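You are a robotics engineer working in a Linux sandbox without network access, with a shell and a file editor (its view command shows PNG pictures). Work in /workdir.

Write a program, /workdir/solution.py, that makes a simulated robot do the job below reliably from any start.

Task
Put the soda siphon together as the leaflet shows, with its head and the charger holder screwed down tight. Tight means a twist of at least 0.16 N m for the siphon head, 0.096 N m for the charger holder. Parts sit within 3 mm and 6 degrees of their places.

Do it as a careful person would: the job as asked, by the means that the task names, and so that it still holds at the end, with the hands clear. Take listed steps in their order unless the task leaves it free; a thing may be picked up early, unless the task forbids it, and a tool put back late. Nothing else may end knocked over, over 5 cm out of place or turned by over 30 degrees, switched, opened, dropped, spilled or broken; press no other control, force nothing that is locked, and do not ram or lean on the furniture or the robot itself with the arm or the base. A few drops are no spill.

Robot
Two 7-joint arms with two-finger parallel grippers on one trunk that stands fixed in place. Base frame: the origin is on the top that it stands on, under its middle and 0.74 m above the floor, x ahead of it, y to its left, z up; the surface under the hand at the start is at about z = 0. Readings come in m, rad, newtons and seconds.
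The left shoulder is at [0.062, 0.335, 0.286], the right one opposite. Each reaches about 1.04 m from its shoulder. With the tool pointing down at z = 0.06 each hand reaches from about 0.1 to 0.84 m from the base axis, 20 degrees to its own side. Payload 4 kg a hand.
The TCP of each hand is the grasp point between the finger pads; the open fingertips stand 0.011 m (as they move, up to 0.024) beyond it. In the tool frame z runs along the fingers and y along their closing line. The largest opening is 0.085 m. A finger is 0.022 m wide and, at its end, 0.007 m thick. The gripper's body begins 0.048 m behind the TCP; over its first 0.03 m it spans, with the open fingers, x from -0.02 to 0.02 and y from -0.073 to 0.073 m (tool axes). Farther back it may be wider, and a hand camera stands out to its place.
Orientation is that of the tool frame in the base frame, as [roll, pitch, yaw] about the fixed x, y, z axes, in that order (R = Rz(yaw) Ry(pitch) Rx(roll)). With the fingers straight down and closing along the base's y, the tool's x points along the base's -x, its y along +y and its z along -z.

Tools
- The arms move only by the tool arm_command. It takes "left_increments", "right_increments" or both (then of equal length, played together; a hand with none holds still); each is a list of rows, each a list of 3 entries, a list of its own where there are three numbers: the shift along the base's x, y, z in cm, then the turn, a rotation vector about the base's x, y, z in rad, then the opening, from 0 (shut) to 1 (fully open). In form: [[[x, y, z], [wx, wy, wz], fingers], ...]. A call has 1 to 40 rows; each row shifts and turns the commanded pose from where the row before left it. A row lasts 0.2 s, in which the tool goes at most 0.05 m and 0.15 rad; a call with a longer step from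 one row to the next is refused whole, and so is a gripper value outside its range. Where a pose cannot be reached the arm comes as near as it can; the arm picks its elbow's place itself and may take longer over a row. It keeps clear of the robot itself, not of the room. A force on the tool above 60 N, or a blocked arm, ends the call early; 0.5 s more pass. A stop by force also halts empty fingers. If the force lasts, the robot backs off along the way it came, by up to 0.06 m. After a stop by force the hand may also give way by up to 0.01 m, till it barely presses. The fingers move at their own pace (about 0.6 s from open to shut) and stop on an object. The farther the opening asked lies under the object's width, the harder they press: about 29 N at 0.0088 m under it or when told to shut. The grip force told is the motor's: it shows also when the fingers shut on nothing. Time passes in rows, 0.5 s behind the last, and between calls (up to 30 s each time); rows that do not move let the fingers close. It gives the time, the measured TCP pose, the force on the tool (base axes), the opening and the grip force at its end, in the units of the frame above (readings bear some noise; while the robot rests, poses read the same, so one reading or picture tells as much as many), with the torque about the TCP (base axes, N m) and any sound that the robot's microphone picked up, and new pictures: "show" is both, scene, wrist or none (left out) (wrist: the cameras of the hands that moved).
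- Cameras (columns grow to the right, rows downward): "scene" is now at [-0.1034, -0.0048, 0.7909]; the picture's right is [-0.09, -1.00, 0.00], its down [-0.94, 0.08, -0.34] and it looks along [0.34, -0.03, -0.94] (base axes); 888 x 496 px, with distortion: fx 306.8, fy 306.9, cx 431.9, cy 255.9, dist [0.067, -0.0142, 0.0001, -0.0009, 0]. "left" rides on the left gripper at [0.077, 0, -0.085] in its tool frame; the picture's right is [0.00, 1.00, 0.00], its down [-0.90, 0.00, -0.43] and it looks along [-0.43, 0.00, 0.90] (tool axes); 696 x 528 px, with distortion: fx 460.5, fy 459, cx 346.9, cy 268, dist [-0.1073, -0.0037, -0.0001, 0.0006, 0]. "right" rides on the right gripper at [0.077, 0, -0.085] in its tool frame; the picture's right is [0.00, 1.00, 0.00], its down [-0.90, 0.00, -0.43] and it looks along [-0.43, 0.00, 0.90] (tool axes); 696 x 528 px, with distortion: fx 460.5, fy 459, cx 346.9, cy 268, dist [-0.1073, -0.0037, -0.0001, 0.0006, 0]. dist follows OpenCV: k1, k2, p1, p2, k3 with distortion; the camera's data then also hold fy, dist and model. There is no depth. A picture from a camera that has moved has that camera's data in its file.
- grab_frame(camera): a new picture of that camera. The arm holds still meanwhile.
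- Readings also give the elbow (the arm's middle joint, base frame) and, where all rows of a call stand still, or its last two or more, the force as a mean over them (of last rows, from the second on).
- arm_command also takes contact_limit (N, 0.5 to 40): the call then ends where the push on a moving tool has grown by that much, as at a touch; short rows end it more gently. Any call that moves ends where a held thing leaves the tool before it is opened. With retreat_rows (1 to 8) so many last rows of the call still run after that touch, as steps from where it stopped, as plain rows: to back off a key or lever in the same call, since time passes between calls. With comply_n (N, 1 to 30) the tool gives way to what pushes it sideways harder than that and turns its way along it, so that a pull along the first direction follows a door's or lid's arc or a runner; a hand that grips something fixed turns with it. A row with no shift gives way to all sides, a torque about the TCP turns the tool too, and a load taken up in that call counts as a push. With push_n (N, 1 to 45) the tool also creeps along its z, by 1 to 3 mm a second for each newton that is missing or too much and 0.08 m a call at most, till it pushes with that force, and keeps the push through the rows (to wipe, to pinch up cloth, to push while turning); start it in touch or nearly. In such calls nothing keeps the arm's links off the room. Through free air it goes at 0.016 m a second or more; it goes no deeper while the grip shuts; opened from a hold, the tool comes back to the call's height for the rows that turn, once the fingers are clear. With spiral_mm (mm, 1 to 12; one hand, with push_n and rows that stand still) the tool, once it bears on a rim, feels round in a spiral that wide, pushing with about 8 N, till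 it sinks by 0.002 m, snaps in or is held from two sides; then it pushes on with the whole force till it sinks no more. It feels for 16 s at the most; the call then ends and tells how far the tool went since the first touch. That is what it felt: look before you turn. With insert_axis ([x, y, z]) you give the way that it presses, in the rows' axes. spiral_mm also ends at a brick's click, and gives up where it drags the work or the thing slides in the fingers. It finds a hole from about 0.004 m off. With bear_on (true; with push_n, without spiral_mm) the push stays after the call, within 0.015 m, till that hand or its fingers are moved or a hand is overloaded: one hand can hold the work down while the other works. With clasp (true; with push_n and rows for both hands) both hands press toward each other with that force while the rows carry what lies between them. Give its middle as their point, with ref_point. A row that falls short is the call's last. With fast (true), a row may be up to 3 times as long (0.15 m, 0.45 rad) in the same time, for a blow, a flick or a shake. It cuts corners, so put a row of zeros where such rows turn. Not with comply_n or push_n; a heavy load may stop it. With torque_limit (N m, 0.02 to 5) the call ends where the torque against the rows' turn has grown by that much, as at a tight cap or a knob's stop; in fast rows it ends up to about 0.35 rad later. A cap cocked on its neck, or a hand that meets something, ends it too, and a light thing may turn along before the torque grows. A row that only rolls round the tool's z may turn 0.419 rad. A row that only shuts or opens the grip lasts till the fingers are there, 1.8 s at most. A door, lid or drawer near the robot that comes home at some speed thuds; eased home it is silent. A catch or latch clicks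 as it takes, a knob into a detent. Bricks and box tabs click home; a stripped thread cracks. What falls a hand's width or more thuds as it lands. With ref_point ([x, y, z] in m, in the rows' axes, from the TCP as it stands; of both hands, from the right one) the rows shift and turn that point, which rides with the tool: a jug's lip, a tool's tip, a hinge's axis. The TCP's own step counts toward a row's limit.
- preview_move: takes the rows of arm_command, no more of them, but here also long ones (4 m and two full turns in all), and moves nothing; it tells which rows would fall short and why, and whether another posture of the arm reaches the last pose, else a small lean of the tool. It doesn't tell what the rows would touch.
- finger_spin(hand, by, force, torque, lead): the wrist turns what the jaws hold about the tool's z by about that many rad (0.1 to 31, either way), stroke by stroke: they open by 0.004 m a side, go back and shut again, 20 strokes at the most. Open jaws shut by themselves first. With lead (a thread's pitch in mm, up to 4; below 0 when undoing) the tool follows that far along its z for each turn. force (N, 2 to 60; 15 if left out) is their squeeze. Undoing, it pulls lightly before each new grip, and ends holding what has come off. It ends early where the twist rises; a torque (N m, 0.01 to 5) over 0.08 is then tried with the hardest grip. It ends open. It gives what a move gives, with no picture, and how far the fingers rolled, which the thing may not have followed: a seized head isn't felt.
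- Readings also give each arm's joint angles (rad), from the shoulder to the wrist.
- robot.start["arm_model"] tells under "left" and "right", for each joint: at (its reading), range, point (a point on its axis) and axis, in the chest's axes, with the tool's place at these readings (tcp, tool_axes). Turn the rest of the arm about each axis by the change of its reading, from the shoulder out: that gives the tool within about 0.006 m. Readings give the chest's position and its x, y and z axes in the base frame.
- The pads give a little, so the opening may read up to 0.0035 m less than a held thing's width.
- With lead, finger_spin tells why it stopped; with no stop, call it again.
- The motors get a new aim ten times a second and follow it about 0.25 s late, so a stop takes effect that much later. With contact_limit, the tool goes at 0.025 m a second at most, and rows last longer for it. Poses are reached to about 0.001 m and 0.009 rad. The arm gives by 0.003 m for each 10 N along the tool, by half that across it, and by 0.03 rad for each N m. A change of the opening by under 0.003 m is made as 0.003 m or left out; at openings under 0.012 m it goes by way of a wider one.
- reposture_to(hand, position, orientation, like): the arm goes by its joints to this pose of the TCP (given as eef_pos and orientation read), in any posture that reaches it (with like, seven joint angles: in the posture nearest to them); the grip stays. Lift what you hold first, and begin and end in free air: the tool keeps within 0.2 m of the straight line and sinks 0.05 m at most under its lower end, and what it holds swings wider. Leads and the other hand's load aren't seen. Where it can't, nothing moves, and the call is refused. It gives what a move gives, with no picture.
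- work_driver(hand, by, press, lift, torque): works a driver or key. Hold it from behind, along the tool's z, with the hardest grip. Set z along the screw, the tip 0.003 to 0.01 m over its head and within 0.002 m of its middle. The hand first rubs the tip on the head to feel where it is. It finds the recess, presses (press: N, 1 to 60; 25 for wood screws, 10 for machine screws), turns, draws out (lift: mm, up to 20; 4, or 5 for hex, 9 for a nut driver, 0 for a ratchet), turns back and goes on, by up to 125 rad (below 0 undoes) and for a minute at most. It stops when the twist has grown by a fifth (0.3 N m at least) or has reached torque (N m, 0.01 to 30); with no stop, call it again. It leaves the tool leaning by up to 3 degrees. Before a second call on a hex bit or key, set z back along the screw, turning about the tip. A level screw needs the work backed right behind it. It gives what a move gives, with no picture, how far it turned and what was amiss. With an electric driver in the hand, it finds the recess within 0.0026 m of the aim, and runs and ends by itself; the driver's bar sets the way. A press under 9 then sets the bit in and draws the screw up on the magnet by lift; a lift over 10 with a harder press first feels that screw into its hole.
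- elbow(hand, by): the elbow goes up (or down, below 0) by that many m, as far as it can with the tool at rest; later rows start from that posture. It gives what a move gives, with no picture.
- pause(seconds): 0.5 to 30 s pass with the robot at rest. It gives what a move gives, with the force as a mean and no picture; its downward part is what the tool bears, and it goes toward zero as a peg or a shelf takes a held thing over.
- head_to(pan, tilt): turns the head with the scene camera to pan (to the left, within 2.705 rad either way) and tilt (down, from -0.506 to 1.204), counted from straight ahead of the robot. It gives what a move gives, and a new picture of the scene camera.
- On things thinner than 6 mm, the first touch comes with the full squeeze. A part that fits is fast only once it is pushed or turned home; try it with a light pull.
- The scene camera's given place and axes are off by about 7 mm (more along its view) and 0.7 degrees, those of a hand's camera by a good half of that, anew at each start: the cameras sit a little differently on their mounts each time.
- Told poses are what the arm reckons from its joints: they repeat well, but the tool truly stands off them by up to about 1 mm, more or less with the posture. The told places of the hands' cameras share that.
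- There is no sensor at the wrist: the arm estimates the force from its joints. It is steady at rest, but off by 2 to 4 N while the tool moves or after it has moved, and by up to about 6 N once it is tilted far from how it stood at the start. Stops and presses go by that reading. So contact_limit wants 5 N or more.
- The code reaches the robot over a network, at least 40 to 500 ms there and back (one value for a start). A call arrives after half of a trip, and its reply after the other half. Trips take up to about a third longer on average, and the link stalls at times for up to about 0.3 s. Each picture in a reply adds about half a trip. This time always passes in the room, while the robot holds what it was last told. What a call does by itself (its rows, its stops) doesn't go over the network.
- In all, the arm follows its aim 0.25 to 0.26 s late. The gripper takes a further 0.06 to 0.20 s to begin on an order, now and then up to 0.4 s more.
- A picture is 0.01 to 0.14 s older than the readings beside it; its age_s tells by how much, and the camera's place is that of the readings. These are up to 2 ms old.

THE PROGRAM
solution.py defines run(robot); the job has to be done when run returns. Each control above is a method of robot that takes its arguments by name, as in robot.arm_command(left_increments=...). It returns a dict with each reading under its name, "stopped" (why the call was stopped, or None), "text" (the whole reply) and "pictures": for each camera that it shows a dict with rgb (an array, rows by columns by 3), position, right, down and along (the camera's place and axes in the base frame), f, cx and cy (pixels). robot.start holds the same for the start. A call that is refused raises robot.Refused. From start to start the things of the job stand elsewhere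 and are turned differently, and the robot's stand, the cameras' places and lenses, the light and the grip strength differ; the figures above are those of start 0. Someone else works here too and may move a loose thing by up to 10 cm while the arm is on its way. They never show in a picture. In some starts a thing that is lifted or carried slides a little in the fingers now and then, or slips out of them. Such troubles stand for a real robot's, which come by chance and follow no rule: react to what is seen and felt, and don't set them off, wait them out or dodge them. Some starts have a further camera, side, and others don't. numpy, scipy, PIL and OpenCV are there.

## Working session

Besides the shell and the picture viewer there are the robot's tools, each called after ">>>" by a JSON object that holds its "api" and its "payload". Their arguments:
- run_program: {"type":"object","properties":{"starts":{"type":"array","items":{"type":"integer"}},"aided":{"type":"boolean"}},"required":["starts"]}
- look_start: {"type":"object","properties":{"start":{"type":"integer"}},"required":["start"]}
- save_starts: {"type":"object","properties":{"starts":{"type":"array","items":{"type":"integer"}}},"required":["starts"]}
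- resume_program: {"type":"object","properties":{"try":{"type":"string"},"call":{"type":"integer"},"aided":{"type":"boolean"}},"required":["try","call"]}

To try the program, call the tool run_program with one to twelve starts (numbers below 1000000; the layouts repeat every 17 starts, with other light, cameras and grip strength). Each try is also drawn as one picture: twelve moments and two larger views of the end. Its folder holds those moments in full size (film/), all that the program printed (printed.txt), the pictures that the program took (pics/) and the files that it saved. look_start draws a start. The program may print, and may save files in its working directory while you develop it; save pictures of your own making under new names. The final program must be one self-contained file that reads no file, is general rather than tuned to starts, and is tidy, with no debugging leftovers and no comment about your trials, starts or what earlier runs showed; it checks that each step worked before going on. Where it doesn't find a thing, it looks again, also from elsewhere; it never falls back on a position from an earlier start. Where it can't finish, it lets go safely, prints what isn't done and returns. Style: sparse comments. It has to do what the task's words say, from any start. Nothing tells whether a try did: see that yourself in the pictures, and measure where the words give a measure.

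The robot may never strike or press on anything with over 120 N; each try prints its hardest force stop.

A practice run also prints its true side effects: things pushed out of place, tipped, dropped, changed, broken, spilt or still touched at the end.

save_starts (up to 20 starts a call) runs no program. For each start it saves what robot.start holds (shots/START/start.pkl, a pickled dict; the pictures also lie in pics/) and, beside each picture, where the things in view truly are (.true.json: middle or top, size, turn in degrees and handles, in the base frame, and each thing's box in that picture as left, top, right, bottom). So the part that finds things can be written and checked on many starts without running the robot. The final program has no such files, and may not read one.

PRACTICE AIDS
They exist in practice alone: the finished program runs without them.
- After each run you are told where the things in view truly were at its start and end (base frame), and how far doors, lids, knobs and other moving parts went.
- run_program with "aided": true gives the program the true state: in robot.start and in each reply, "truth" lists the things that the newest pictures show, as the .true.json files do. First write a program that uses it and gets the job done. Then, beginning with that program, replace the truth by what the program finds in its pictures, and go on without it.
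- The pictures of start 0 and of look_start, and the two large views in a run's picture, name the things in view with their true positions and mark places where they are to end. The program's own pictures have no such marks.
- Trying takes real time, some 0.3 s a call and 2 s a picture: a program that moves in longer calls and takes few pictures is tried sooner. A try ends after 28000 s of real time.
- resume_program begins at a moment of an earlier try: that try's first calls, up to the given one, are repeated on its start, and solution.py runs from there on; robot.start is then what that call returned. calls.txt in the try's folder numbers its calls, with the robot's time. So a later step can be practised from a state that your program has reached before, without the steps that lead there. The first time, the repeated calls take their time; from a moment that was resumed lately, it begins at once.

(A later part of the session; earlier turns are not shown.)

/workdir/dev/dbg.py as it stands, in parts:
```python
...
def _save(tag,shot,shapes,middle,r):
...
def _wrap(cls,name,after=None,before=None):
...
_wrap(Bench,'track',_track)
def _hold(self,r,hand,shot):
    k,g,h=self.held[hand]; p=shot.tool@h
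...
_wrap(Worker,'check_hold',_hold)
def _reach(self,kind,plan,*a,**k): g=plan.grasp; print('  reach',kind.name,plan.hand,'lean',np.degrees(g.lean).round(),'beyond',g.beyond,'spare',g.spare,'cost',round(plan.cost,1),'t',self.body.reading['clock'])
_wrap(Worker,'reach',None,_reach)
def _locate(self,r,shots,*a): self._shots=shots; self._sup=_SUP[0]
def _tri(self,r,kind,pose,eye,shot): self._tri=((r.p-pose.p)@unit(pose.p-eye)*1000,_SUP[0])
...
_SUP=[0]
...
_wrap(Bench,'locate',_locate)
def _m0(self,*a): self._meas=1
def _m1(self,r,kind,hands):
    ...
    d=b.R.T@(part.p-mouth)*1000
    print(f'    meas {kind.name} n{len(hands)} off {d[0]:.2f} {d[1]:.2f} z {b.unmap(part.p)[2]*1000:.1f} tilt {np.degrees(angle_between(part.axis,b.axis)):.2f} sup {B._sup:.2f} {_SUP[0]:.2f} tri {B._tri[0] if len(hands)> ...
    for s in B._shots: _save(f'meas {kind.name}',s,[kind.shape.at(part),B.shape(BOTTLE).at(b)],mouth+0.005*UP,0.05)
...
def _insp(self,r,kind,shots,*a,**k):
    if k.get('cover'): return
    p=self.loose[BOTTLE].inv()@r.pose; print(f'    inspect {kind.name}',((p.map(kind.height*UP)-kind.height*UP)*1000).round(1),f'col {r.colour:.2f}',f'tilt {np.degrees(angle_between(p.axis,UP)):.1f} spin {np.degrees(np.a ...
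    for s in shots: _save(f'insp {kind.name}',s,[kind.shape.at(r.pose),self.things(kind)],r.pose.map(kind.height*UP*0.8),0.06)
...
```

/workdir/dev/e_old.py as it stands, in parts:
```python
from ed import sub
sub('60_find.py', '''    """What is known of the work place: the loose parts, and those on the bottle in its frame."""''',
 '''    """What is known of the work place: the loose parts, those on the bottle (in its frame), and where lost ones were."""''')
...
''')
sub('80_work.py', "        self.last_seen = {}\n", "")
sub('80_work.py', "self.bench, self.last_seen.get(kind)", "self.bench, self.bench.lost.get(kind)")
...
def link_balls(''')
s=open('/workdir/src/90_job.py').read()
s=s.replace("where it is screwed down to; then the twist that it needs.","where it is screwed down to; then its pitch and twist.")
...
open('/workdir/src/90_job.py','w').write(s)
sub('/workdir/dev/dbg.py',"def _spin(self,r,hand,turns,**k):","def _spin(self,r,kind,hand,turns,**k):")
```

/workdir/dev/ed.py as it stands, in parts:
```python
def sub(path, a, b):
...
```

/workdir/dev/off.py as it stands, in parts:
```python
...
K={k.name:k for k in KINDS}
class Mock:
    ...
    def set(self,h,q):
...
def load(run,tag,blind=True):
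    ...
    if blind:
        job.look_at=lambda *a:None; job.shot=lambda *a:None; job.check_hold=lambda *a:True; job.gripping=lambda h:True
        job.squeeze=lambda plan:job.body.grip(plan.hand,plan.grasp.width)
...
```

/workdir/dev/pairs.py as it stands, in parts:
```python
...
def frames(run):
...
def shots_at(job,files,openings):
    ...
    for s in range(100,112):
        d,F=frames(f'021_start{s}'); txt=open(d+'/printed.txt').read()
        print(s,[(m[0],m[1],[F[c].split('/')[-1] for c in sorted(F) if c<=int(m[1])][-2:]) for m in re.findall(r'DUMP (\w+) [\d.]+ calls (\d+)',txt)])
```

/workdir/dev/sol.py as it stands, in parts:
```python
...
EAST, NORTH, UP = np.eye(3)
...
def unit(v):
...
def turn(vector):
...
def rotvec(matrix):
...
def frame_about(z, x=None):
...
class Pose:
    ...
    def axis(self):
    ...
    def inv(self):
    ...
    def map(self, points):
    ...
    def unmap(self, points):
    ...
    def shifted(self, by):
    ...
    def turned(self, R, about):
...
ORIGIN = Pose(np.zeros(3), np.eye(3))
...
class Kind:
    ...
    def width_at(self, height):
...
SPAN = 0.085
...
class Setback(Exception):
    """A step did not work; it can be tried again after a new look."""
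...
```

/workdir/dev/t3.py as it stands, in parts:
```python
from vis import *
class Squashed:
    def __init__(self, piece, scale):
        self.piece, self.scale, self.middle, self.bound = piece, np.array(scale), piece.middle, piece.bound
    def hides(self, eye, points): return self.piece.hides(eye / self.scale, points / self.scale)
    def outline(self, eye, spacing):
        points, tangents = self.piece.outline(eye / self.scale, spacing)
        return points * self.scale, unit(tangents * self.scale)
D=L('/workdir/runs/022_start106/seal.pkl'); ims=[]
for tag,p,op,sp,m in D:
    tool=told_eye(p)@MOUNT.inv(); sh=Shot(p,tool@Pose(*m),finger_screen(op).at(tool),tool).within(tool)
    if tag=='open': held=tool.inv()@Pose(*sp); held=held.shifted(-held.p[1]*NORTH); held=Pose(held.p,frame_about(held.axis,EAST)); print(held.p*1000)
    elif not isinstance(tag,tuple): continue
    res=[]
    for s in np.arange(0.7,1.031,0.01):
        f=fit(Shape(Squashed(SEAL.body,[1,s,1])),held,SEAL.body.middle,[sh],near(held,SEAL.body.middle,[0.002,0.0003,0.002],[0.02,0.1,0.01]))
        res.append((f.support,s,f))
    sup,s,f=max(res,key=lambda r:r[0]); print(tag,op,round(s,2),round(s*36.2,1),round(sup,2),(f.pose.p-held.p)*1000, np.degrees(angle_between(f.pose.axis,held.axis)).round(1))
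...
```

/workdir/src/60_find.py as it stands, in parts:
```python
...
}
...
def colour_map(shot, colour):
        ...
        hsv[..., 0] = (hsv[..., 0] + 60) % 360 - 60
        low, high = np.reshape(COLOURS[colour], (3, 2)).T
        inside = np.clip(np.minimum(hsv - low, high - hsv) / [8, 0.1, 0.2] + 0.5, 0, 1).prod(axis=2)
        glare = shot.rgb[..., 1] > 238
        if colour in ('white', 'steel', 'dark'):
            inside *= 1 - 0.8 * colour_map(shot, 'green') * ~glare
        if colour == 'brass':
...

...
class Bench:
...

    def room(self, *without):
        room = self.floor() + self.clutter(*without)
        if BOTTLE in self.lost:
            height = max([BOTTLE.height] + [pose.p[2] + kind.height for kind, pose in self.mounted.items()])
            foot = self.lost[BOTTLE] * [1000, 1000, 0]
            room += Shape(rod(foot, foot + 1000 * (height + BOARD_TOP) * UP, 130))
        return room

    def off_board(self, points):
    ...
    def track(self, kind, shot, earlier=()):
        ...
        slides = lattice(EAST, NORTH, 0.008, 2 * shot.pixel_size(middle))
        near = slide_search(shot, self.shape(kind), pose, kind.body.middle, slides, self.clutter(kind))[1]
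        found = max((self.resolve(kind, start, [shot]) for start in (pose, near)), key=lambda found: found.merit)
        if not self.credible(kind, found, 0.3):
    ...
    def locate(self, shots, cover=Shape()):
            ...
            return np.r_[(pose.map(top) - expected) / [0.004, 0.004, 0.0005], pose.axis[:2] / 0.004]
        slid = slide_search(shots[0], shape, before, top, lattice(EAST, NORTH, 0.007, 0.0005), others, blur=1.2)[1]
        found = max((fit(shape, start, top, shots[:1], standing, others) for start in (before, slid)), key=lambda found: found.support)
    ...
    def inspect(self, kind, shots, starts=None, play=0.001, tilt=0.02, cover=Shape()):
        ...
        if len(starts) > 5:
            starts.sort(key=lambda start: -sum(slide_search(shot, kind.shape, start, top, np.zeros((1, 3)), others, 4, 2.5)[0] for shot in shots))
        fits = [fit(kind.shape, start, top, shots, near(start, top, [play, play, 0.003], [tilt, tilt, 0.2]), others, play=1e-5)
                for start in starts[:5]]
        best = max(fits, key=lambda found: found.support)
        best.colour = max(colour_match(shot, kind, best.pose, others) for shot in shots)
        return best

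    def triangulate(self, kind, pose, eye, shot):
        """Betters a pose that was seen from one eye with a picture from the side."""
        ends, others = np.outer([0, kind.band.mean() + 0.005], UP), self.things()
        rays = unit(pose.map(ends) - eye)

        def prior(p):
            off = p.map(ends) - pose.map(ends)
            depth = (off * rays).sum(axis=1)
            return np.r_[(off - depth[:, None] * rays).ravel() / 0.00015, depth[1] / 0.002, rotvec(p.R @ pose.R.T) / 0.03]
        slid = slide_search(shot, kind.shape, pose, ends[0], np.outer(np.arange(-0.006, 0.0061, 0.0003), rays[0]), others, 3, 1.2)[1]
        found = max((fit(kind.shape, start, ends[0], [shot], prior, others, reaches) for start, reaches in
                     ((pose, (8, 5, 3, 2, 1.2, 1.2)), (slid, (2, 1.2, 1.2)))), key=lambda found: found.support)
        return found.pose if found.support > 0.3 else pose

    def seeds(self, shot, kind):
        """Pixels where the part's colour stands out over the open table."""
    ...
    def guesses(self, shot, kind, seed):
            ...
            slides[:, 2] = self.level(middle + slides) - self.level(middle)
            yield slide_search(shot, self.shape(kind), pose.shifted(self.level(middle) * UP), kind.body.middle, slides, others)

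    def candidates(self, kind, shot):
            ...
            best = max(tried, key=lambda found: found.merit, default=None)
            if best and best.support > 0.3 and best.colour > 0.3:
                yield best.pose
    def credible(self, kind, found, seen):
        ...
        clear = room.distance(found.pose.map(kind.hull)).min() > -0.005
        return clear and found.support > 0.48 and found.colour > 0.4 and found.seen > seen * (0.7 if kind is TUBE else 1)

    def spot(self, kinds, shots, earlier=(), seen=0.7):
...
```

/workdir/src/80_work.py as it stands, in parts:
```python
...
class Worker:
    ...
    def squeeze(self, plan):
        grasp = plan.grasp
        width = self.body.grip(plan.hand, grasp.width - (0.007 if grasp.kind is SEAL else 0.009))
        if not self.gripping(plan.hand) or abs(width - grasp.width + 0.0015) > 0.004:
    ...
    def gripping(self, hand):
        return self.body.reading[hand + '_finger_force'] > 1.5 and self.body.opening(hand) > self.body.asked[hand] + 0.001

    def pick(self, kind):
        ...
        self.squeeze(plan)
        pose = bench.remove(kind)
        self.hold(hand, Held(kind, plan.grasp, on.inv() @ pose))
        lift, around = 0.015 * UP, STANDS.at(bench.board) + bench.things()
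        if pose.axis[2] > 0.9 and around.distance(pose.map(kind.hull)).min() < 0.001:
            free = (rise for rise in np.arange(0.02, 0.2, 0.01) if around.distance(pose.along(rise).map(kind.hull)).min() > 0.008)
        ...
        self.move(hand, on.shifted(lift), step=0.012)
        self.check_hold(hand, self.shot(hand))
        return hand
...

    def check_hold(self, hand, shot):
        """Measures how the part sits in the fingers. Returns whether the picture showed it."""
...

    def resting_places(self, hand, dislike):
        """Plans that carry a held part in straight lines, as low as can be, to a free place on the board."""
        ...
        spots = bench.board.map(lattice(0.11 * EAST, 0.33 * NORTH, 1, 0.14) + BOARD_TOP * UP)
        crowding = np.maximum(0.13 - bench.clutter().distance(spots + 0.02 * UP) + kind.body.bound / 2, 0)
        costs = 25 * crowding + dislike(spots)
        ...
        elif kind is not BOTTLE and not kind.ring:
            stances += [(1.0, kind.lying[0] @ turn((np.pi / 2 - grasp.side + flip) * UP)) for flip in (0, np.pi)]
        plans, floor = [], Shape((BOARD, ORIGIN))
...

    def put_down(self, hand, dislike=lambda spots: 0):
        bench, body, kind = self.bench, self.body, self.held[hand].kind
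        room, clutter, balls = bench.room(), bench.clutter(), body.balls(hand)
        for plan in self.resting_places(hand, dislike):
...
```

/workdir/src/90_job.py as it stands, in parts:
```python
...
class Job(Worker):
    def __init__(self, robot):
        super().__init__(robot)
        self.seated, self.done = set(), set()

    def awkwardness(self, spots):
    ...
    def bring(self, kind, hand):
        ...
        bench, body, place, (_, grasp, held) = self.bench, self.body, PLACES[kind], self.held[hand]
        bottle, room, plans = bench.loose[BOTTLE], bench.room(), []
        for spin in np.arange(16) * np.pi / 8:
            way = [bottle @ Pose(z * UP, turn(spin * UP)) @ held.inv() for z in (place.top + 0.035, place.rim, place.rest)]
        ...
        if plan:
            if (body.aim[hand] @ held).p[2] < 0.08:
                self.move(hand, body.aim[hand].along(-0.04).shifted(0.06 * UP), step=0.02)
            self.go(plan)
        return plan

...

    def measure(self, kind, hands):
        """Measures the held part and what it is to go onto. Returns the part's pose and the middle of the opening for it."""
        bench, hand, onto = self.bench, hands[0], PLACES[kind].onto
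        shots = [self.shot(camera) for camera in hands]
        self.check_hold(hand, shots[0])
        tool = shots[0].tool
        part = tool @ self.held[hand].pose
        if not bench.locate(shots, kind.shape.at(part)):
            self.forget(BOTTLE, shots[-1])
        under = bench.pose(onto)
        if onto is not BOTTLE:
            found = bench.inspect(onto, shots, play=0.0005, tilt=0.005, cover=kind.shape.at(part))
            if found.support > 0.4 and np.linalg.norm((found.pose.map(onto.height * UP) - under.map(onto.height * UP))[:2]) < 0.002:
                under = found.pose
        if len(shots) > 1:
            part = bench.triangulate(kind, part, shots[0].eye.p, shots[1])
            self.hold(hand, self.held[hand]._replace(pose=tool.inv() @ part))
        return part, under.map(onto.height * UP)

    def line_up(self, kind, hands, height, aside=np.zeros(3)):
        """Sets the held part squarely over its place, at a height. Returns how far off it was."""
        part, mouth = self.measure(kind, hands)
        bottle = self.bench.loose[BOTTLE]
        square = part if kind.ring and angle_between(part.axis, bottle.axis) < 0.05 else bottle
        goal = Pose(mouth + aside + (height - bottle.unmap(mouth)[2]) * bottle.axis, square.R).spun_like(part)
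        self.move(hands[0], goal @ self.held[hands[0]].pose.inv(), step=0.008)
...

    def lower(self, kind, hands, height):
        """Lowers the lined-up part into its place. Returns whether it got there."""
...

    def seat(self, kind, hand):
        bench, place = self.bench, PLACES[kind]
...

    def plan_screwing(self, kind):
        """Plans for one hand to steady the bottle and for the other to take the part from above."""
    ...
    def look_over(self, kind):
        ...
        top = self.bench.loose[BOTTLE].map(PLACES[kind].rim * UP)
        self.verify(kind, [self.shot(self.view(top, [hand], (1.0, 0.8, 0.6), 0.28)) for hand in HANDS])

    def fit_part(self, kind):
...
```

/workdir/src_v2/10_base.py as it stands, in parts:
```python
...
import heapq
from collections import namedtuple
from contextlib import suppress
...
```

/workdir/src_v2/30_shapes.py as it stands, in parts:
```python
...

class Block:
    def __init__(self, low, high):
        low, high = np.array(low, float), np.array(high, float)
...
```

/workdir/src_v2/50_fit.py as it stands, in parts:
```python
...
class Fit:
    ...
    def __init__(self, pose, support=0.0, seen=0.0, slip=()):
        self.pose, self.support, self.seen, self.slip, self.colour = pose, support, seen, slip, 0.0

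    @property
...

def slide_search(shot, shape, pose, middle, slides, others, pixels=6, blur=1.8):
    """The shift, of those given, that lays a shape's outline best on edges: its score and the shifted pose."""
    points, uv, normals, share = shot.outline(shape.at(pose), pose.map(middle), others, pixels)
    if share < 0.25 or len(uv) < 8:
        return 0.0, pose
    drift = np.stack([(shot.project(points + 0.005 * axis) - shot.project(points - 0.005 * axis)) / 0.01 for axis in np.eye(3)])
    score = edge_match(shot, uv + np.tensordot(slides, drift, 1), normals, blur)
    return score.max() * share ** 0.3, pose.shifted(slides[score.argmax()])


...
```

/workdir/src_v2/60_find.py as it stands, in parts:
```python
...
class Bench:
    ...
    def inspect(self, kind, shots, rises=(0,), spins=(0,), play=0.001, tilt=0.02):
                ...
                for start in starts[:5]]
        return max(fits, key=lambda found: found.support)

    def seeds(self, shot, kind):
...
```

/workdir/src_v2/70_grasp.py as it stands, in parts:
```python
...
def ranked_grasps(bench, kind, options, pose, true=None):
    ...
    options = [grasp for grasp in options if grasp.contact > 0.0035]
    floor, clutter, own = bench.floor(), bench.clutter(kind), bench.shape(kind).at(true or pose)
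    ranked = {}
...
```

View /workdir/pics/a.png

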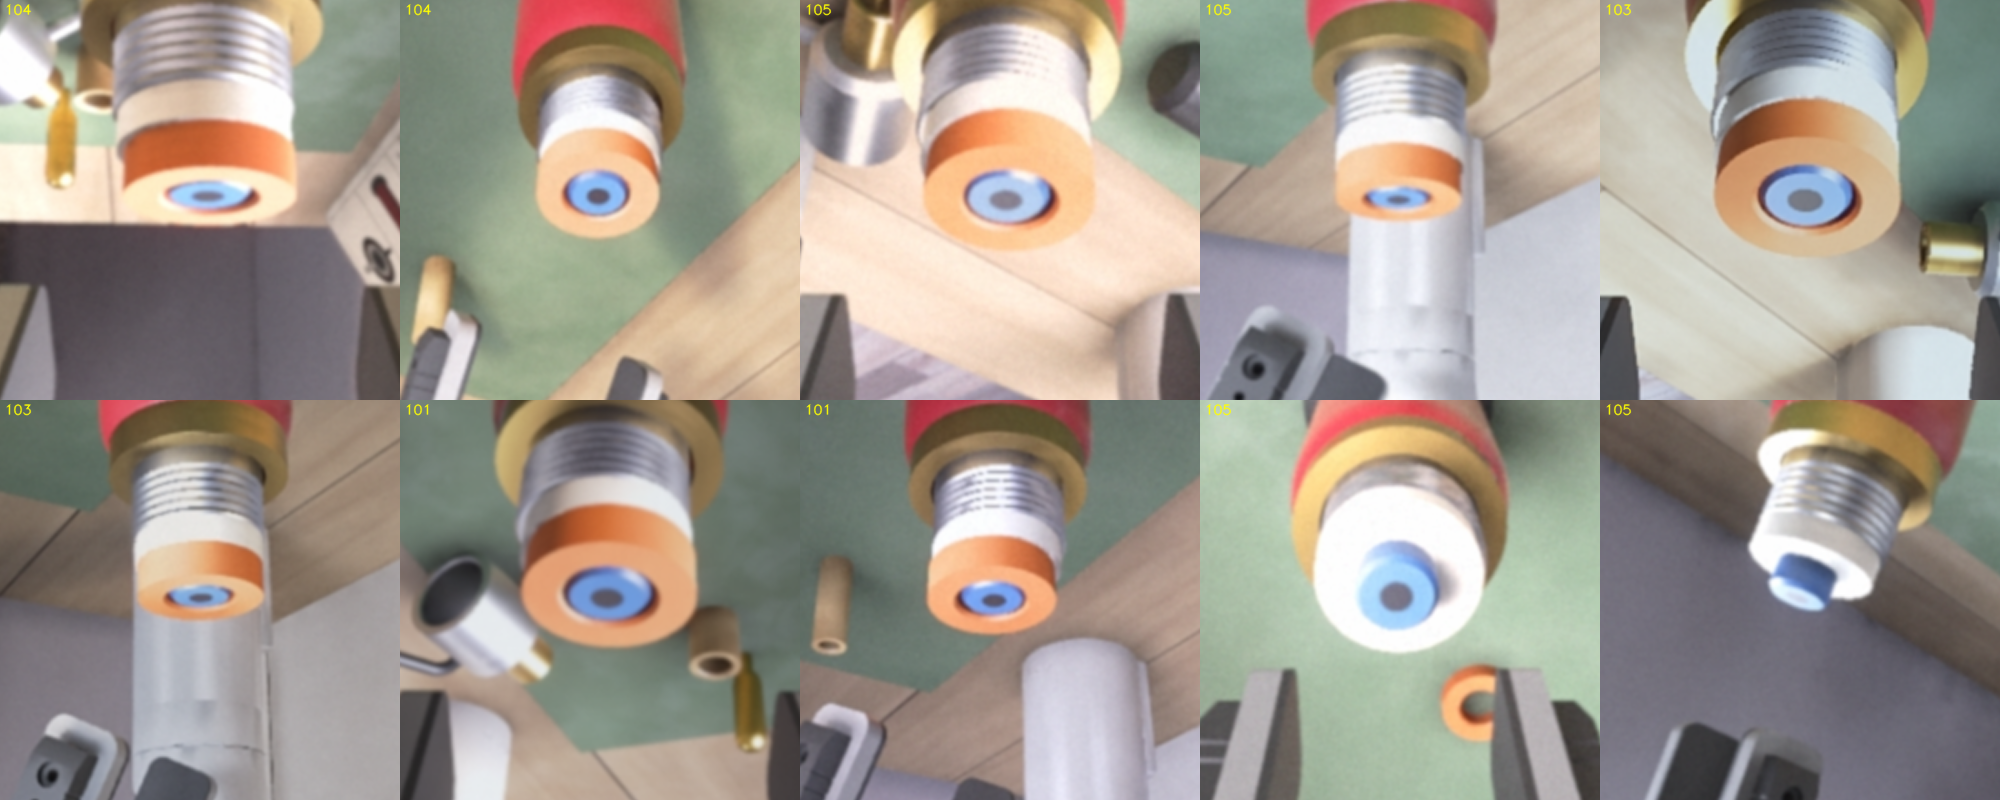

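```bash
cd /workdir; rm -rf src_v3; cp -r src src_v3; cat dev/ed.py; cat > /tmp/e.py <<'E'
from ed import sub
# shapes
sub('30_shapes.py','''class Block:
''','''class Squashed:
    """A lathe pressed narrower along its y."""

    def __init__(self, lathe, share):
        self.lathe, self.scale, self.middle, self.bound = lathe, np.array([1, share, 1]), lathe.middle, lathe.bound

    def hides(self, eye, points):
        return self.lathe.hides(eye / self.scale, points / self.scale)

    def outline(self, eye, spacing):
        points, tangents = self.lathe.outline(eye / self.scale, spacing)
        return points * self.scale, unit(tangents * self.scale)


class Block:
''')
# fit
sub('50_fit.py','''def slide_search(shot, shape, pose, middle, slides, others, pixels=6, blur=1.8):
    """The shift, of those given, that lays a shape's outline best on edges: its score and the shifted pose."""
    points, uv, normals, share = shot.outline(shape.at(pose), pose.map(middle), others, pixels)
    if share < 0.25 or len(uv) < 8:
        return 0.0, pose
    drift = np.stack([(shot.project(points + 0.005 * axis) - shot.project(points - 0.005 * axis)) / 0.01 for axis in np.eye(3)])
    score = edge_match(shot, uv + np.tensordot(slides, drift, 1), normals, blur)
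    return score.max() * share ** 0.3, pose.shifted(slides[score.argmax()])
''','''def slide_search(shots, shape, pose, middle, slides, others, pixels=6, blur=1.8):
    """The shift, of those given, that lays a shape's outline best on edges: its score and the shifted pose."""
    score = np.zeros(len(slides))
    for shot in shots:
        points, uv, normals, share = shot.outline(shape.at(pose), pose.map(middle), others, pixels)
        if share >= 0.25 and len(uv) >= 8:
            drift = np.stack([shot.project(points + step) - shot.project(points - step) for step in 0.005 * np.eye(3)]) / 0.01
            score += share ** 0.3 * edge_match(shot, uv + np.tensordot(slides, drift, 1), normals, blur)
    return score.max(), pose.shifted(slides[score.argmax()] * score.any())
''')
sub('50_fit.py','''        self.pose, self.support, self.seen, self.slip, self.colour = pose, support, seen, slip, 0.0
''','''        self.pose, self.support, self.seen, self.slip = pose, support, seen, slip
        self.colour = self.presence = 0.0
''')
# find
sub('60_find.py','''        low, high = np.reshape(COLOURS[colour], (3, 2)).T
''','''        low, high = np.reshape(COLOURS[colour], (3, 2)).T
        if colour in ('orange', 'blue'):
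            pale = np.maximum(hsv[..., 2:] - 0.8, 0)
            low, high = low - pale * [40, 0.3, 0], high + pale * [40, 0, 0]
''')
sub('60_find.py','''    def room(self, *without):
        room = self.floor() + self.clutter(*without)
        if BOTTLE in self.lost:
            height = max([BOTTLE.height] + [pose.p[2] + kind.height for kind, pose in self.mounted.items()])
            foot = self.lost[BOTTLE] * [1000, 1000, 0]
            room += Shape(rod(foot, foot + 1000 * (height + BOARD_TOP) * UP, 130))
        return room
''','''    def obstacles(self, *without):
        """The clutter, and all the space in which a lost bottle may be standing."""
        if BOTTLE not in self.lost:
            return self.clutter(*without)
        height = max([BOTTLE.height] + [pose.p[2] + kind.height for kind, pose in self.mounted.items()])
        foot = self.lost[BOTTLE] * [1000, 1000, 0]
        return self.clutter(*without) + Shape(rod(foot, foot + 1000 * (height + BOARD_TOP) * UP, 130))

    def room(self):
        return self.floor() + self.obstacles()
''')
sub('60_find.py','near = slide_search(shot, self.shape(kind), pose, kind.body.middle, slides, self.clutter(kind))[1]\n        found = max((self.resolve(kind, start, [shot]) for start in (pose, near))',
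 'slid = slide_search([shot], self.shape(kind), pose, kind.body.middle, slides, self.clutter(kind))[1]\n        found = max((self.resolve(kind, start, [shot]) for start in (pose, slid))')
sub('60_find.py','slide_search(shots[0], shape, before','slide_search(shots[:1], shape, before')
sub('60_find.py','-sum(slide_search(shot, kind.shape, start, top, np.zeros((1, 3)), others, 4, 2.5)[0] for shot in shots))','-slide_search(shots, kind.shape, start, top, np.zeros((1, 3)), others, 4, 2.5)[0])')
sub('60_find.py','yield slide_search(shot, self','yield slide_search([shot], self')
s=open('/workdir/src/60_find.py').read()
a=s.index('        best.colour = max(colour_match(shot, kind, best.pose'); b=s.index('    def seeds(')
s=s[:a]+'''        return best

    def weigh(self, kind, found, shots):
        """How sure it is that a part on the bottle is there: its edges and colour show, and the edges behind it don't."""
        part, behind, showing = kind.shape.at(found.pose), self.things(kind), [np.zeros(1)]
        for shot in shots:
            points, uv, normals, _ = shot.outline(behind, found.pose.map(kind.height * UP), pixels=3)
            hidden = part.hides(shot.eye.p, points)
            if hidden.any():
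                offset, strength = shot.edges(uv[hidden], normals[hidden], 1.5)
                showing.append(strength * np.exp(-0.35 * offset ** 2))
        colour = max(colour_match(shot, kind, found.pose, behind) for shot in shots)
        return found.support + 0.3 * colour - np.concatenate(showing).mean()

'''+s[b:]
open('/workdir/src/60_find.py','w').write(s)
sub('50_fit.py','''        self.pose, self.support, self.seen, self.slip = pose, support, seen, slip
        self.colour = self.presence = 0.0
''','''        self.pose, self.support, self.seen, self.slip, self.colour = pose, support, seen, slip, 0.0
''')
sub('60_find.py','''        best = max(fits, key=lambda found: found.support)
        return best
''','''        return max(fits, key=lambda found: found.support)
''')
sub('60_find.py','if best and best.support > 0.3 and best.colour > 0.3:','if best and best.support > 0.3 and best.colour > (0.1 if best.support > 0.55 else 0.3):')
sub('60_find.py','''        return clear and found.support > 0.48 and found.colour > 0.4 and found.seen > seen * (0.7 if kind is TUBE else 1)
''','''        alike = found.support > 0.48 and found.colour > (0.15 if found.support > 0.64 else 0.4)
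        return clear and alike and found.seen > seen * (0.7 if kind is TUBE else 1)
''')
sub('70_grasp.py','bench.floor(), bench.clutter(kind),','bench.floor(), bench.obstacles(kind),')
# work
sub('80_work.py',"(0.007 if grasp.kind is SEAL else 0.009)","(0.005 if grasp.kind is SEAL else 0.009)")
sub('80_work.py',"> 1.5 and self.body.opening(hand) > self.body.asked[hand] + 0.001","> 1 and self.body.opening(hand) > self.body.asked[hand] + 0.0005")
sub('80_work.py','''        pose = bench.remove(kind)
        self.hold(''','''        pose = bench.remove(kind)
        if kind not in (BOTTLE, HEAD):
            pose = Pose(pose.p, frame_about(pose.axis, np.cross(on.R[:, 1], pose.axis)))
        self.hold(''')
s=open('/workdir/src/80_work.py').read()
a=s.index('    def check_hold('); b=s.index('    def resting_places(')
s=s[:a]+'''    def check_hold(self, hand, *shots):
        """Measures how the part sits in the fingers, from that hand's picture and any from the side."""
        (kind, grasp, before), tool = self.held[hand], shots[0].tool
        shots, others = [shot.within(tool) for shot in shots], self.bench.things().at(tool.inv())
        shape, middle, grip = self.bench.shape(kind), kind.body.middle, before.unmap(np.zeros(3))[2] * UP
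        if kind is SEAL:
            shape = Shape(Squashed(kind.body, min(1, (self.body.opening(hand) + 0.001) / grasp.width)))

        def prior(pose):
            return np.r_[(pose.map(grip) - before.map(grip) * [1, 0, 1]) / [0.002, 0.0003, 0.002], pose.axis[1] / 0.02,
                         rotvec(pose.R @ before.R.T) / 0.1]
        start = before.shifted(-before.map(grip)[1] * NORTH)
        best = fit(shape, start, middle, shots, prior, others, play=1e-5)
        if best.support < 0.66:
            slides, step = lattice(EAST, UP, 0.015, 0.0007), min(0.04, 0.002 / kind.height)
            tries = [slide_search(shots, shape, start.turned(turn(a * NORTH), np.zeros(3)), middle, slides, others)
                     for a in np.arange(-0.8, 0.81, step)]
            for _, pose in sorted(tries, key=lambda entry: -entry[0])[:4]:
                found = fit(shape, pose, middle, shots, prior, others, play=1e-5)
                best = found if found.support > best.support + 0.05 else best
        if best.support > 0.35:
            self.hold(hand, Held(kind, grasp, best.pose))

    def holding_shot(self, hand):
        shot = self.shot(hand)
        if not self.gripping(hand):
            raise Setback(f'the {self.held[hand].kind.name} has left the fingers')
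        return shot

'''+s[b:]
s=s.replace('self.check_hold(hand, self.shot(hand))','self.check_hold(hand, self.holding_shot(hand))')
open('/workdir/src/80_work.py','w').write(s)
sub('80_work.py','kind.lying[0] @ turn((np.pi / 2 - grasp.side + flip) * UP)) for flip in (0, np.pi)]','kind.lying[0] @ turn(roll * UP)) for roll in (np.pi / 2, -np.pi / 2)]')
sub('80_work.py','bench.clutter().distance(spots','bench.obstacles().distance(spots')
sub('80_work.py','bench.room(), bench.clutter(), body.balls(hand)','bench.room(), bench.obstacles(), body.balls(hand)')
E
PYTHONPATH=dev python3 /tmp/e.py; grep -n "room(" src/*.py | grep -v "room()" 
```

```text
def sub(path, a, b):
    path='/workdir/src/'+path if not path.startswith('/') else path
    s=open(path).read(); assert s.count(a)==1,(path,a,s.count(a)); open(path,'w').write(s.replace(a,b))
src/60_find.py:101:    def room(self):
```

```bash
cd /workdir; cat > /tmp/e.py <<'E'
from ed import sub
s=open('/workdir/src/80_work.py').read()
a=s.index('    def put_down(')
s=s[:a]+'''    def carry(self, hand, plans):
        """Takes the held part to over one of the places, in straight lines if it can. Returns the tool's pose there."""
        bench, body = self.bench, self.body
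        room, obstacles, balls, free = bench.room(), bench.obstacles(), body.balls(hand), []
        for plan in plans:
            high, over, end = plan.way
            across = [high.toward(over, share) for share in np.linspace(0, 1, 13)]
            gaps = clearance(obstacles, [*across, end], balls).min(axis=1)
            if gaps[-2:].min() > 0.012 and over.p[2] > end.p[2] + 0.1:
                free.append(plan._replace(way=[over, end, end.along(-0.05)]))
            if (gaps[2:] > 0.012).all() and gaps[1] > min(gaps[0], 0.012) - 0.001 and clearance(bench.floor(), across[1:], balls).min() > 0.003:
                if body.follow(hand, [*across, end, end.along(-0.05)], room, start=body.joints(hand))[0] is not None:
                    self.move(hand, high, step=0.015)
                    self.move(hand, over, step=0.015)
                    return end
        plan = body.choose(free, room) if self.held[hand].kind is not BOTTLE else None
        if plan is None:
            raise Setback(f'no place to put the {self.held[hand].kind.name} down')
        self.swing_load(plan)
        return plan.way[1]

    def swing_load(self, plan):
        aim = self.body.aim[plan.hand]
        if (aim @ self.held[plan.hand].pose).p[2] < 0.08:
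            self.move(plan.hand, aim.along(-0.04).shifted(0.06 * UP), step=0.02)
        self.go(plan)

    def put_down(self, hand, dislike=lambda spots: 0):
        body, kind = self.body, self.held[hand].kind
        part = self.carry(hand, self.resting_places(hand, dislike)) @ self.held[hand].pose
        self.check_hold(hand, self.holding_shot(hand))
        end = part @ self.held[hand].pose.inv()
        self.move(hand, end.shifted(0.008 * UP), step=0.012)
        body.line(hand, end.shifted(-0.001 * UP), step=0.0015, contact_limit=6)
        self.let_go(hand)
        self.bench.loose[kind] = part
        body.line(hand, body.aim[hand].shifted(0.06 * UP))
        self.look_at(kind, hand, [])
'''
open('/workdir/src/80_work.py','w').write(s)
sub('10_base.py','from collections import namedtuple','from collections import Counter, namedtuple')
sub('90_job.py','        self.seated, self.done = set(), set()\n','        self.seated, self.done, self.tries = set(), set(), Counter()\n')
sub('90_job.py','''        bottle, room, plans = bench.loose[BOTTLE], bench.room(), []
''','''        self.tries[grasp] += 1
        if self.tries[grasp] > 3 or not -0.6 < np.arctan2(-held.axis[0], -held.axis[2]) < 1.2:
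            return None
        bottle, room, plans = bench.loose[BOTTLE], bench.room(), []
''')
sub('90_job.py','''            if (body.aim[hand] @ held).p[2] < 0.08:
                self.move(hand, body.aim[hand].along(-0.04).shifted(0.06 * UP), step=0.02)
            self.go(plan)
''','''            self.swing_load(plan)
''')
s=open('/workdir/src/90_job.py').read()
a=s.index('    def measure('); b=s.index('    def lower(')
s=s[:a]+'''    def measure(self, kind, hands):
        """Measures the held part and what it is to go onto. Returns the part's pose and the middle of the opening for it."""
        bench, hand, onto = self.bench, hands[0], PLACES[kind].onto
        shots = [self.holding_shot(hand), *map(self.shot, hands[1:])]
        if not bench.locate(shots, kind.shape.at(shots[0].tool @ self.held[hand].pose)):
            self.forget(BOTTLE, shots[-1])
        self.check_hold(hand, *shots)
        part, under, top = shots[0].tool @ self.held[hand].pose, bench.pose(onto), onto.height * UP
        if onto is not BOTTLE:
            found = bench.inspect(onto, shots, play=0.0005, tilt=0.005, cover=kind.shape.at(part))
            if found.support > 0.4 and np.linalg.norm((found.pose.map(top) - under.map(top))[:2]) < 0.002:
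                under = found.pose
        return part, under.map(top)

    def line_up(self, kind, hands, height, aside=np.zeros(3)):
        """Sets the held part squarely over its place, at a height. Returns how far off it was."""
        part, mouth = self.measure(kind, hands)
        bottle, held = self.bench.loose[BOTTLE], self.held[hands[0]].pose
        square = part if kind.ring and angle_between(part.axis, bottle.axis) < 0.05 else bottle
        goal = Pose(mouth + aside + (height - bottle.unmap(mouth)[2]) * bottle.axis, square.R).spun_like(part)
        lag = ((self.body.aim[hands[0]] @ held).p - part.p) * [1, 1, 0]
        self.move(hands[0], goal.shifted(0.8 * np.clip(lag, -0.002, 0.002)) @ held.inv(), step=0.008)
        return np.linalg.norm(bottle.R.T[:2] @ (goal.p - part.p))

'''+s[b:]
a=s.index('    def seat('); b=s.index('    def plan_screwing(')
s=s[:a]+'''    def insert(self, kind, hand, way):
        """Guides the part into its place, watched from more than one side if need be. Returns the hands that see it."""
        place = PLACES[kind]
        self.line_up(kind, [hand], place.top + 0.02)
        for attempt in range(6):
            if attempt % 2 == 0:
                hands = self.watch(hand, self.bench.loose[BOTTLE].map(place.rim * UP), way)
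            if attempt == 0 and place.top > place.rim:
                self.line_up(kind, hands, place.top + 0.005)
            aside = 0.0008 * heading(0.9 * attempt) * (attempt % 2 and attempt > 1)
            for gap in (0.01, 0.006, 0.004, 0.003, 0.003):
                if self.line_up(kind, hands, place.rim + gap, aside) < 0.0006 and gap < 0.005:
                    break
            if self.lower(kind, hands, place.rim + gap):
                return hands
            self.draw_out(hand, place.rim + 0.012)
            self.failed.append((hands[-1], self.body.pose(hands[-1])))
        self.failed.append((hand, way[0]))
        raise Setback(f'the {kind.name} does not go in')

    def seat(self, kind, hand):
        plan = self.bring(kind, hand)
        if plan is None:
            self.put_down(hand)
            raise Setback(f'the {kind.name} needs another grip')
        try:
            hands = self.insert(kind, hand, plan.way)
        except Setback:
            if self.gripping(hand):
                self.draw_out(hand, PLACES[kind].top + 0.03)
            raise
        self.leave_on_bottle(hand)
        if not self.verify(kind, [self.shot(camera) for camera in hands]):
            self.look_over(kind)

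    def leave_on_bottle(self, hand):
        kind = self.held[hand].kind
        pose = self.bench.loose[BOTTLE].inv() @ self.let_go(hand)
        self.bench.mounted[kind] = upright(PLACES[kind].rest, pose)

    def verify(self, kind, shots):
        """Returns whether a part that was let go over the bottle is seen there. One that is stuck higher up is a setback."""
        bench, place = self.bench, PLACES[kind]
        pose = bench.mounted.pop(kind)
        located = bench.locate(shots, kind.shape.at(bench.loose[BOTTLE] @ pose))
        bench.mounted[kind] = pose
        if not located:
            self.forget(BOTTLE, shots[-1])
        lowest = place.tight or place.rest
        found = bench.inspect(kind, shots, [upright(z, pose) for z in np.arange(lowest - 0.002, place.rest + 0.004, 0.002)], tilt=0.03)
        presence = bench.presence(kind, found, shots)
        if presence < 0.7:
            tilts = [np.eye(3)] + [turn(0.2 * heading(a)) for a in np.arange(4) * np.pi / 2 if kind is not TUBE]
            starts = [upright(z, pose) @ Pose(np.zeros(3), tilt @ turn(spin * UP)) for z in np.arange(lowest, place.top + 0.008, 0.004)
                      for tilt in tilts for spin in (np.arange(12) * np.pi / 6 if kind is HEAD else (0,))]
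            astray = bench.inspect(kind, shots, starts, play=0.005, tilt=0.2)
            if bench.presence(kind, astray, shots) > max(presence + 0.05, 0.45):
                found = astray
            elif presence < 0.35:
                return False
        bench.mounted[kind] = pose = bench.loose[BOTTLE].inv() @ found.pose
        top = pose.map(kind.height * UP)
        if not lowest - 0.004 < top[2] - kind.height < place.rest + 0.0025 or pose.axis[2] < np.cos(0.09) or np.hypot(*top[:2]) > 0.004:
            raise Misplaced(f'the {kind.name} is not in its place')
        bench.mounted[kind] = upright(np.clip(pose.p[2], lowest, place.rest), pose)
        self.seated.add(kind)
        return True

'''+s[b:]
open('/workdir/src/90_job.py','w').write(s)
sub('90_job.py','''        self.verify(kind, [self.shot(self.view(top, [hand], (1.0, 0.8, 0.6), 0.28)) for hand in HANDS])
''','''        shots = [self.shot(self.view(top, [hand], (1.0, 0.8, 0.6), 0.28)) for hand in HANDS]
        if not self.verify(kind, shots):
            self.forget(kind, shots[-1])
''')
sub('60_find.py','def weigh(self','def presence(self')
# debug hooks
s=open('/workdir/dev/dbg.py').read()
a=s.index('def _hold('); b=s.index('def _reach(')
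s=s[:a]+'''def _hold0(self,hand,*shots): self._before=self.held[hand].pose; _BEST[0]=0
def _hold(self,r,hand,shot,*more):
    k,g,h=self.held[hand]; p=shot.tool@h; self._moved=np.linalg.norm(h.p-self._before.p)*1000
    if not getattr(self,'_meas',0):
        print('   held',k.name,f'sup {_BEST[0]:.2f} moved {self._moved:.1f} lean',np.degrees(np.arctan2(-h.axis[0],-h.axis[2])).round(1),'w',self.body.opening(hand),self.body.reading[hand+'_finger_force'])
        _save(f'held {k.name}',shot,[k.shape.at(p)],p.map(k.body.middle*0.3),max(0.04,k.body.bound*1.2))
    self._hsup=_BEST[0]
_wrap(Worker,'check_hold',_hold,_hold0)
'''+s[b:]
a=s.index('def _locate('); b=s.index('def _m0(')
s=s[:a]+'''_SUP=[0]; _BEST=[0]
def _locate(self,r,shots,*a): self._shots=shots; self._sup=_SUP[0]
def fit(*a,**k):
    r=_fit(*a,**k); _SUP[0]=r.support; _BEST[0]=max(_BEST[0],r.support); return r
_wrap(Bench,'locate',_locate)
def _pres(self,r,kind,*a): print(f'    presence {kind.name} {r:.2f}')
_wrap(Bench,'presence',_pres)
'''+s[b:]
s=s.replace("{_SUP[0]:.2f} tri {B._tri[0] if len(hands)>1 else 0:.1f} bz","{self._hsup:.2f} moved {self._moved:.1f} bz").replace("f'col {r.colour:.2f}',","")
open('/workdir/dev/dbg.py','w').write(s)
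E
PYTHONPATH=dev python3 /tmp/e.py; sed -i 's/job.shot=lambda \*a:None; job.check_hold/job.shot=lambda *a:None; job.check_hold/' dev/off.py; dev/build.sh dev/dbg.py dev/x2.py; python3 -c "import solution"
cat > dev/t4.py <<'E'
from pairs import *
order=list(PLACES); W={k:k.width_at(k.band.mean()) for k in order}
cases=[]
for s in range(100,112):
    run=f'021_start{s}'; d,F=frames(run); txt=open(d+'/printed.txt').read()
    last=lambda c:[F[i] for i in sorted(F) if i<=c][-2:]
    for name,c in re.findall(r'DUMP (\w+) [\d.]+ calls (\d+)',txt):
        k=K[name]; ops=[W[k]+0.014,SPAN] if not PLACES[k].twist else [SPAN,SPAN]
        cases.append((k,run,name,last(int(c)),ops,'YES'))
        if k is not HOLDER: cases.append((order[order.index(k)+1],run,name,last(int(c)),ops,'no '))
    for name,c in re.findall(r"SETBACK Setback the (\w+) is not where it was t [\d.]+ calls (\d+) \['seat', 'verify'",txt):
        k=K[name]; cases.append((k,run,order[order.index(k)-1].name,last(int(c)),[W[k]+0.014,SPAN],'no ' if s==106 else 'YES'))
P=[]; _p=Bench.presence
def presence(*a): P.append(_p(*a)); return P[-1]
Bench.presence=presence
out={}
for k,run,state,files,ops,tag in sorted(cases,key=lambda c:(order.index(c[0]),c[5])):
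    if k.name not in sys.argv[1:]: continue
    job=load(run,state); job.bench.mounted.setdefault(k,upright(PLACES[k].rest,ORIGIN)); job.bench.loose.pop(k,None); P.clear()
    try: r=job.verify(k,shots_at(job,files,ops))
    except Setback as e: r=type(e).__name__
    out.setdefault((k.name,tag),[]).append('/'.join(f'{p:.2f}' for p in P)+('' if r is (tag=='YES') else f'!!{r}@{run[-3:]}'))
for k,v in out.items(): print(k,' '.join(v))
E
cd dev; (python3 t4.py sleeve tube seal collar > /tmp/a.txt &  python3 t4.py head charger holder > /tmp/b.txt; wait); cat /tmp/a.txt /tmp/b.txt
```

```text
('collar', 'YES') 0.83 0.67/0.67 0.81 0.85 0.81 0.81 0.84 0.87 0.78 0.92 0.78 0.82
('sleeve', 'YES') 0.76 0.77 0.58/0.56 0.73 0.72 0.65/0.64 0.86 0.78 0.79 0.76 0.81 0.69/0.69
('sleeve', 'no ') -0.13/-0.12 -0.07/-0.09 0.08/0.09 -0.33/-0.32 -0.25/-0.20 -0.01/-0.01 0.03/-0.09 -0.06/-0.06 0.06/-0.11 0.24/0.21 -0.32/-0.33 -0.07/-0.09
('tube', 'YES') 0.82 0.77 0.78 0.68/0.69 0.56/0.56 0.80 0.72 0.76 0.81 0.78 0.77
('tube', 'no ') -0.32/-0.41 -0.22/-0.22 -0.19/-0.16 -0.13/-0.36 -0.09/-0.21 -0.50/-0.55 -0.15/-0.25 -0.50/-0.51 -0.34/-0.42 -0.22/-0.24 -0.29/-0.36
('seal', 'YES') 0.86 0.81 0.69/0.69 0.57/0.57 0.60/0.61 0.93 0.73 0.82 0.86 0.70 0.79
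('seal', 'no ') -0.36/-0.34 -0.30/-0.27 0.01/0.02 -0.23/-0.28 -0.12/-0.11 -0.42/-0.43 -0.24/-0.21 -0.10/-0.09 -0.23/-0.21 -0.31/-0.35 -0.16/-0.12 -0.40/-0.37
('head', 'YES') 0.65/0.65 0.65/0.67 0.69/0.72 0.70 0.55/0.72 0.68/0.79 0.84 0.59/0.73 0.73
('head', 'no ') -0.16/-0.24 -0.25/-0.24 -0.29/-0.29 -0.19/-0.21 -0.41/-0.38 -0.26/-0.20 -0.24/-0.29 -0.23/-0.28 -0.25/-0.23 -0.31/-0.27
('charger', 'YES') 0.95 0.99 0.95 0.91 0.87 0.91 0.91 0.86 0.95
('charger', 'no ') -0.28/-0.27 -0.37/-0.15 -0.37/-0.43 -0.42/-0.33 -0.53/-0.50 -0.33/-0.33 -0.47/-0.57 -0.34/-0.20 -0.35/-0.34
('holder', 'YES') 0.99 1.00 1.00 1.05 1.01 0.99 0.87
('holder', 'no ') -0.42/-0.37 -0.42/-0.28 -0.36/-0.24 -0.39/-0.22 -0.40/-0.17 -0.42/-0.41 -0.45/-0.39 -0.41/-0.32 -0.42/0.02
```

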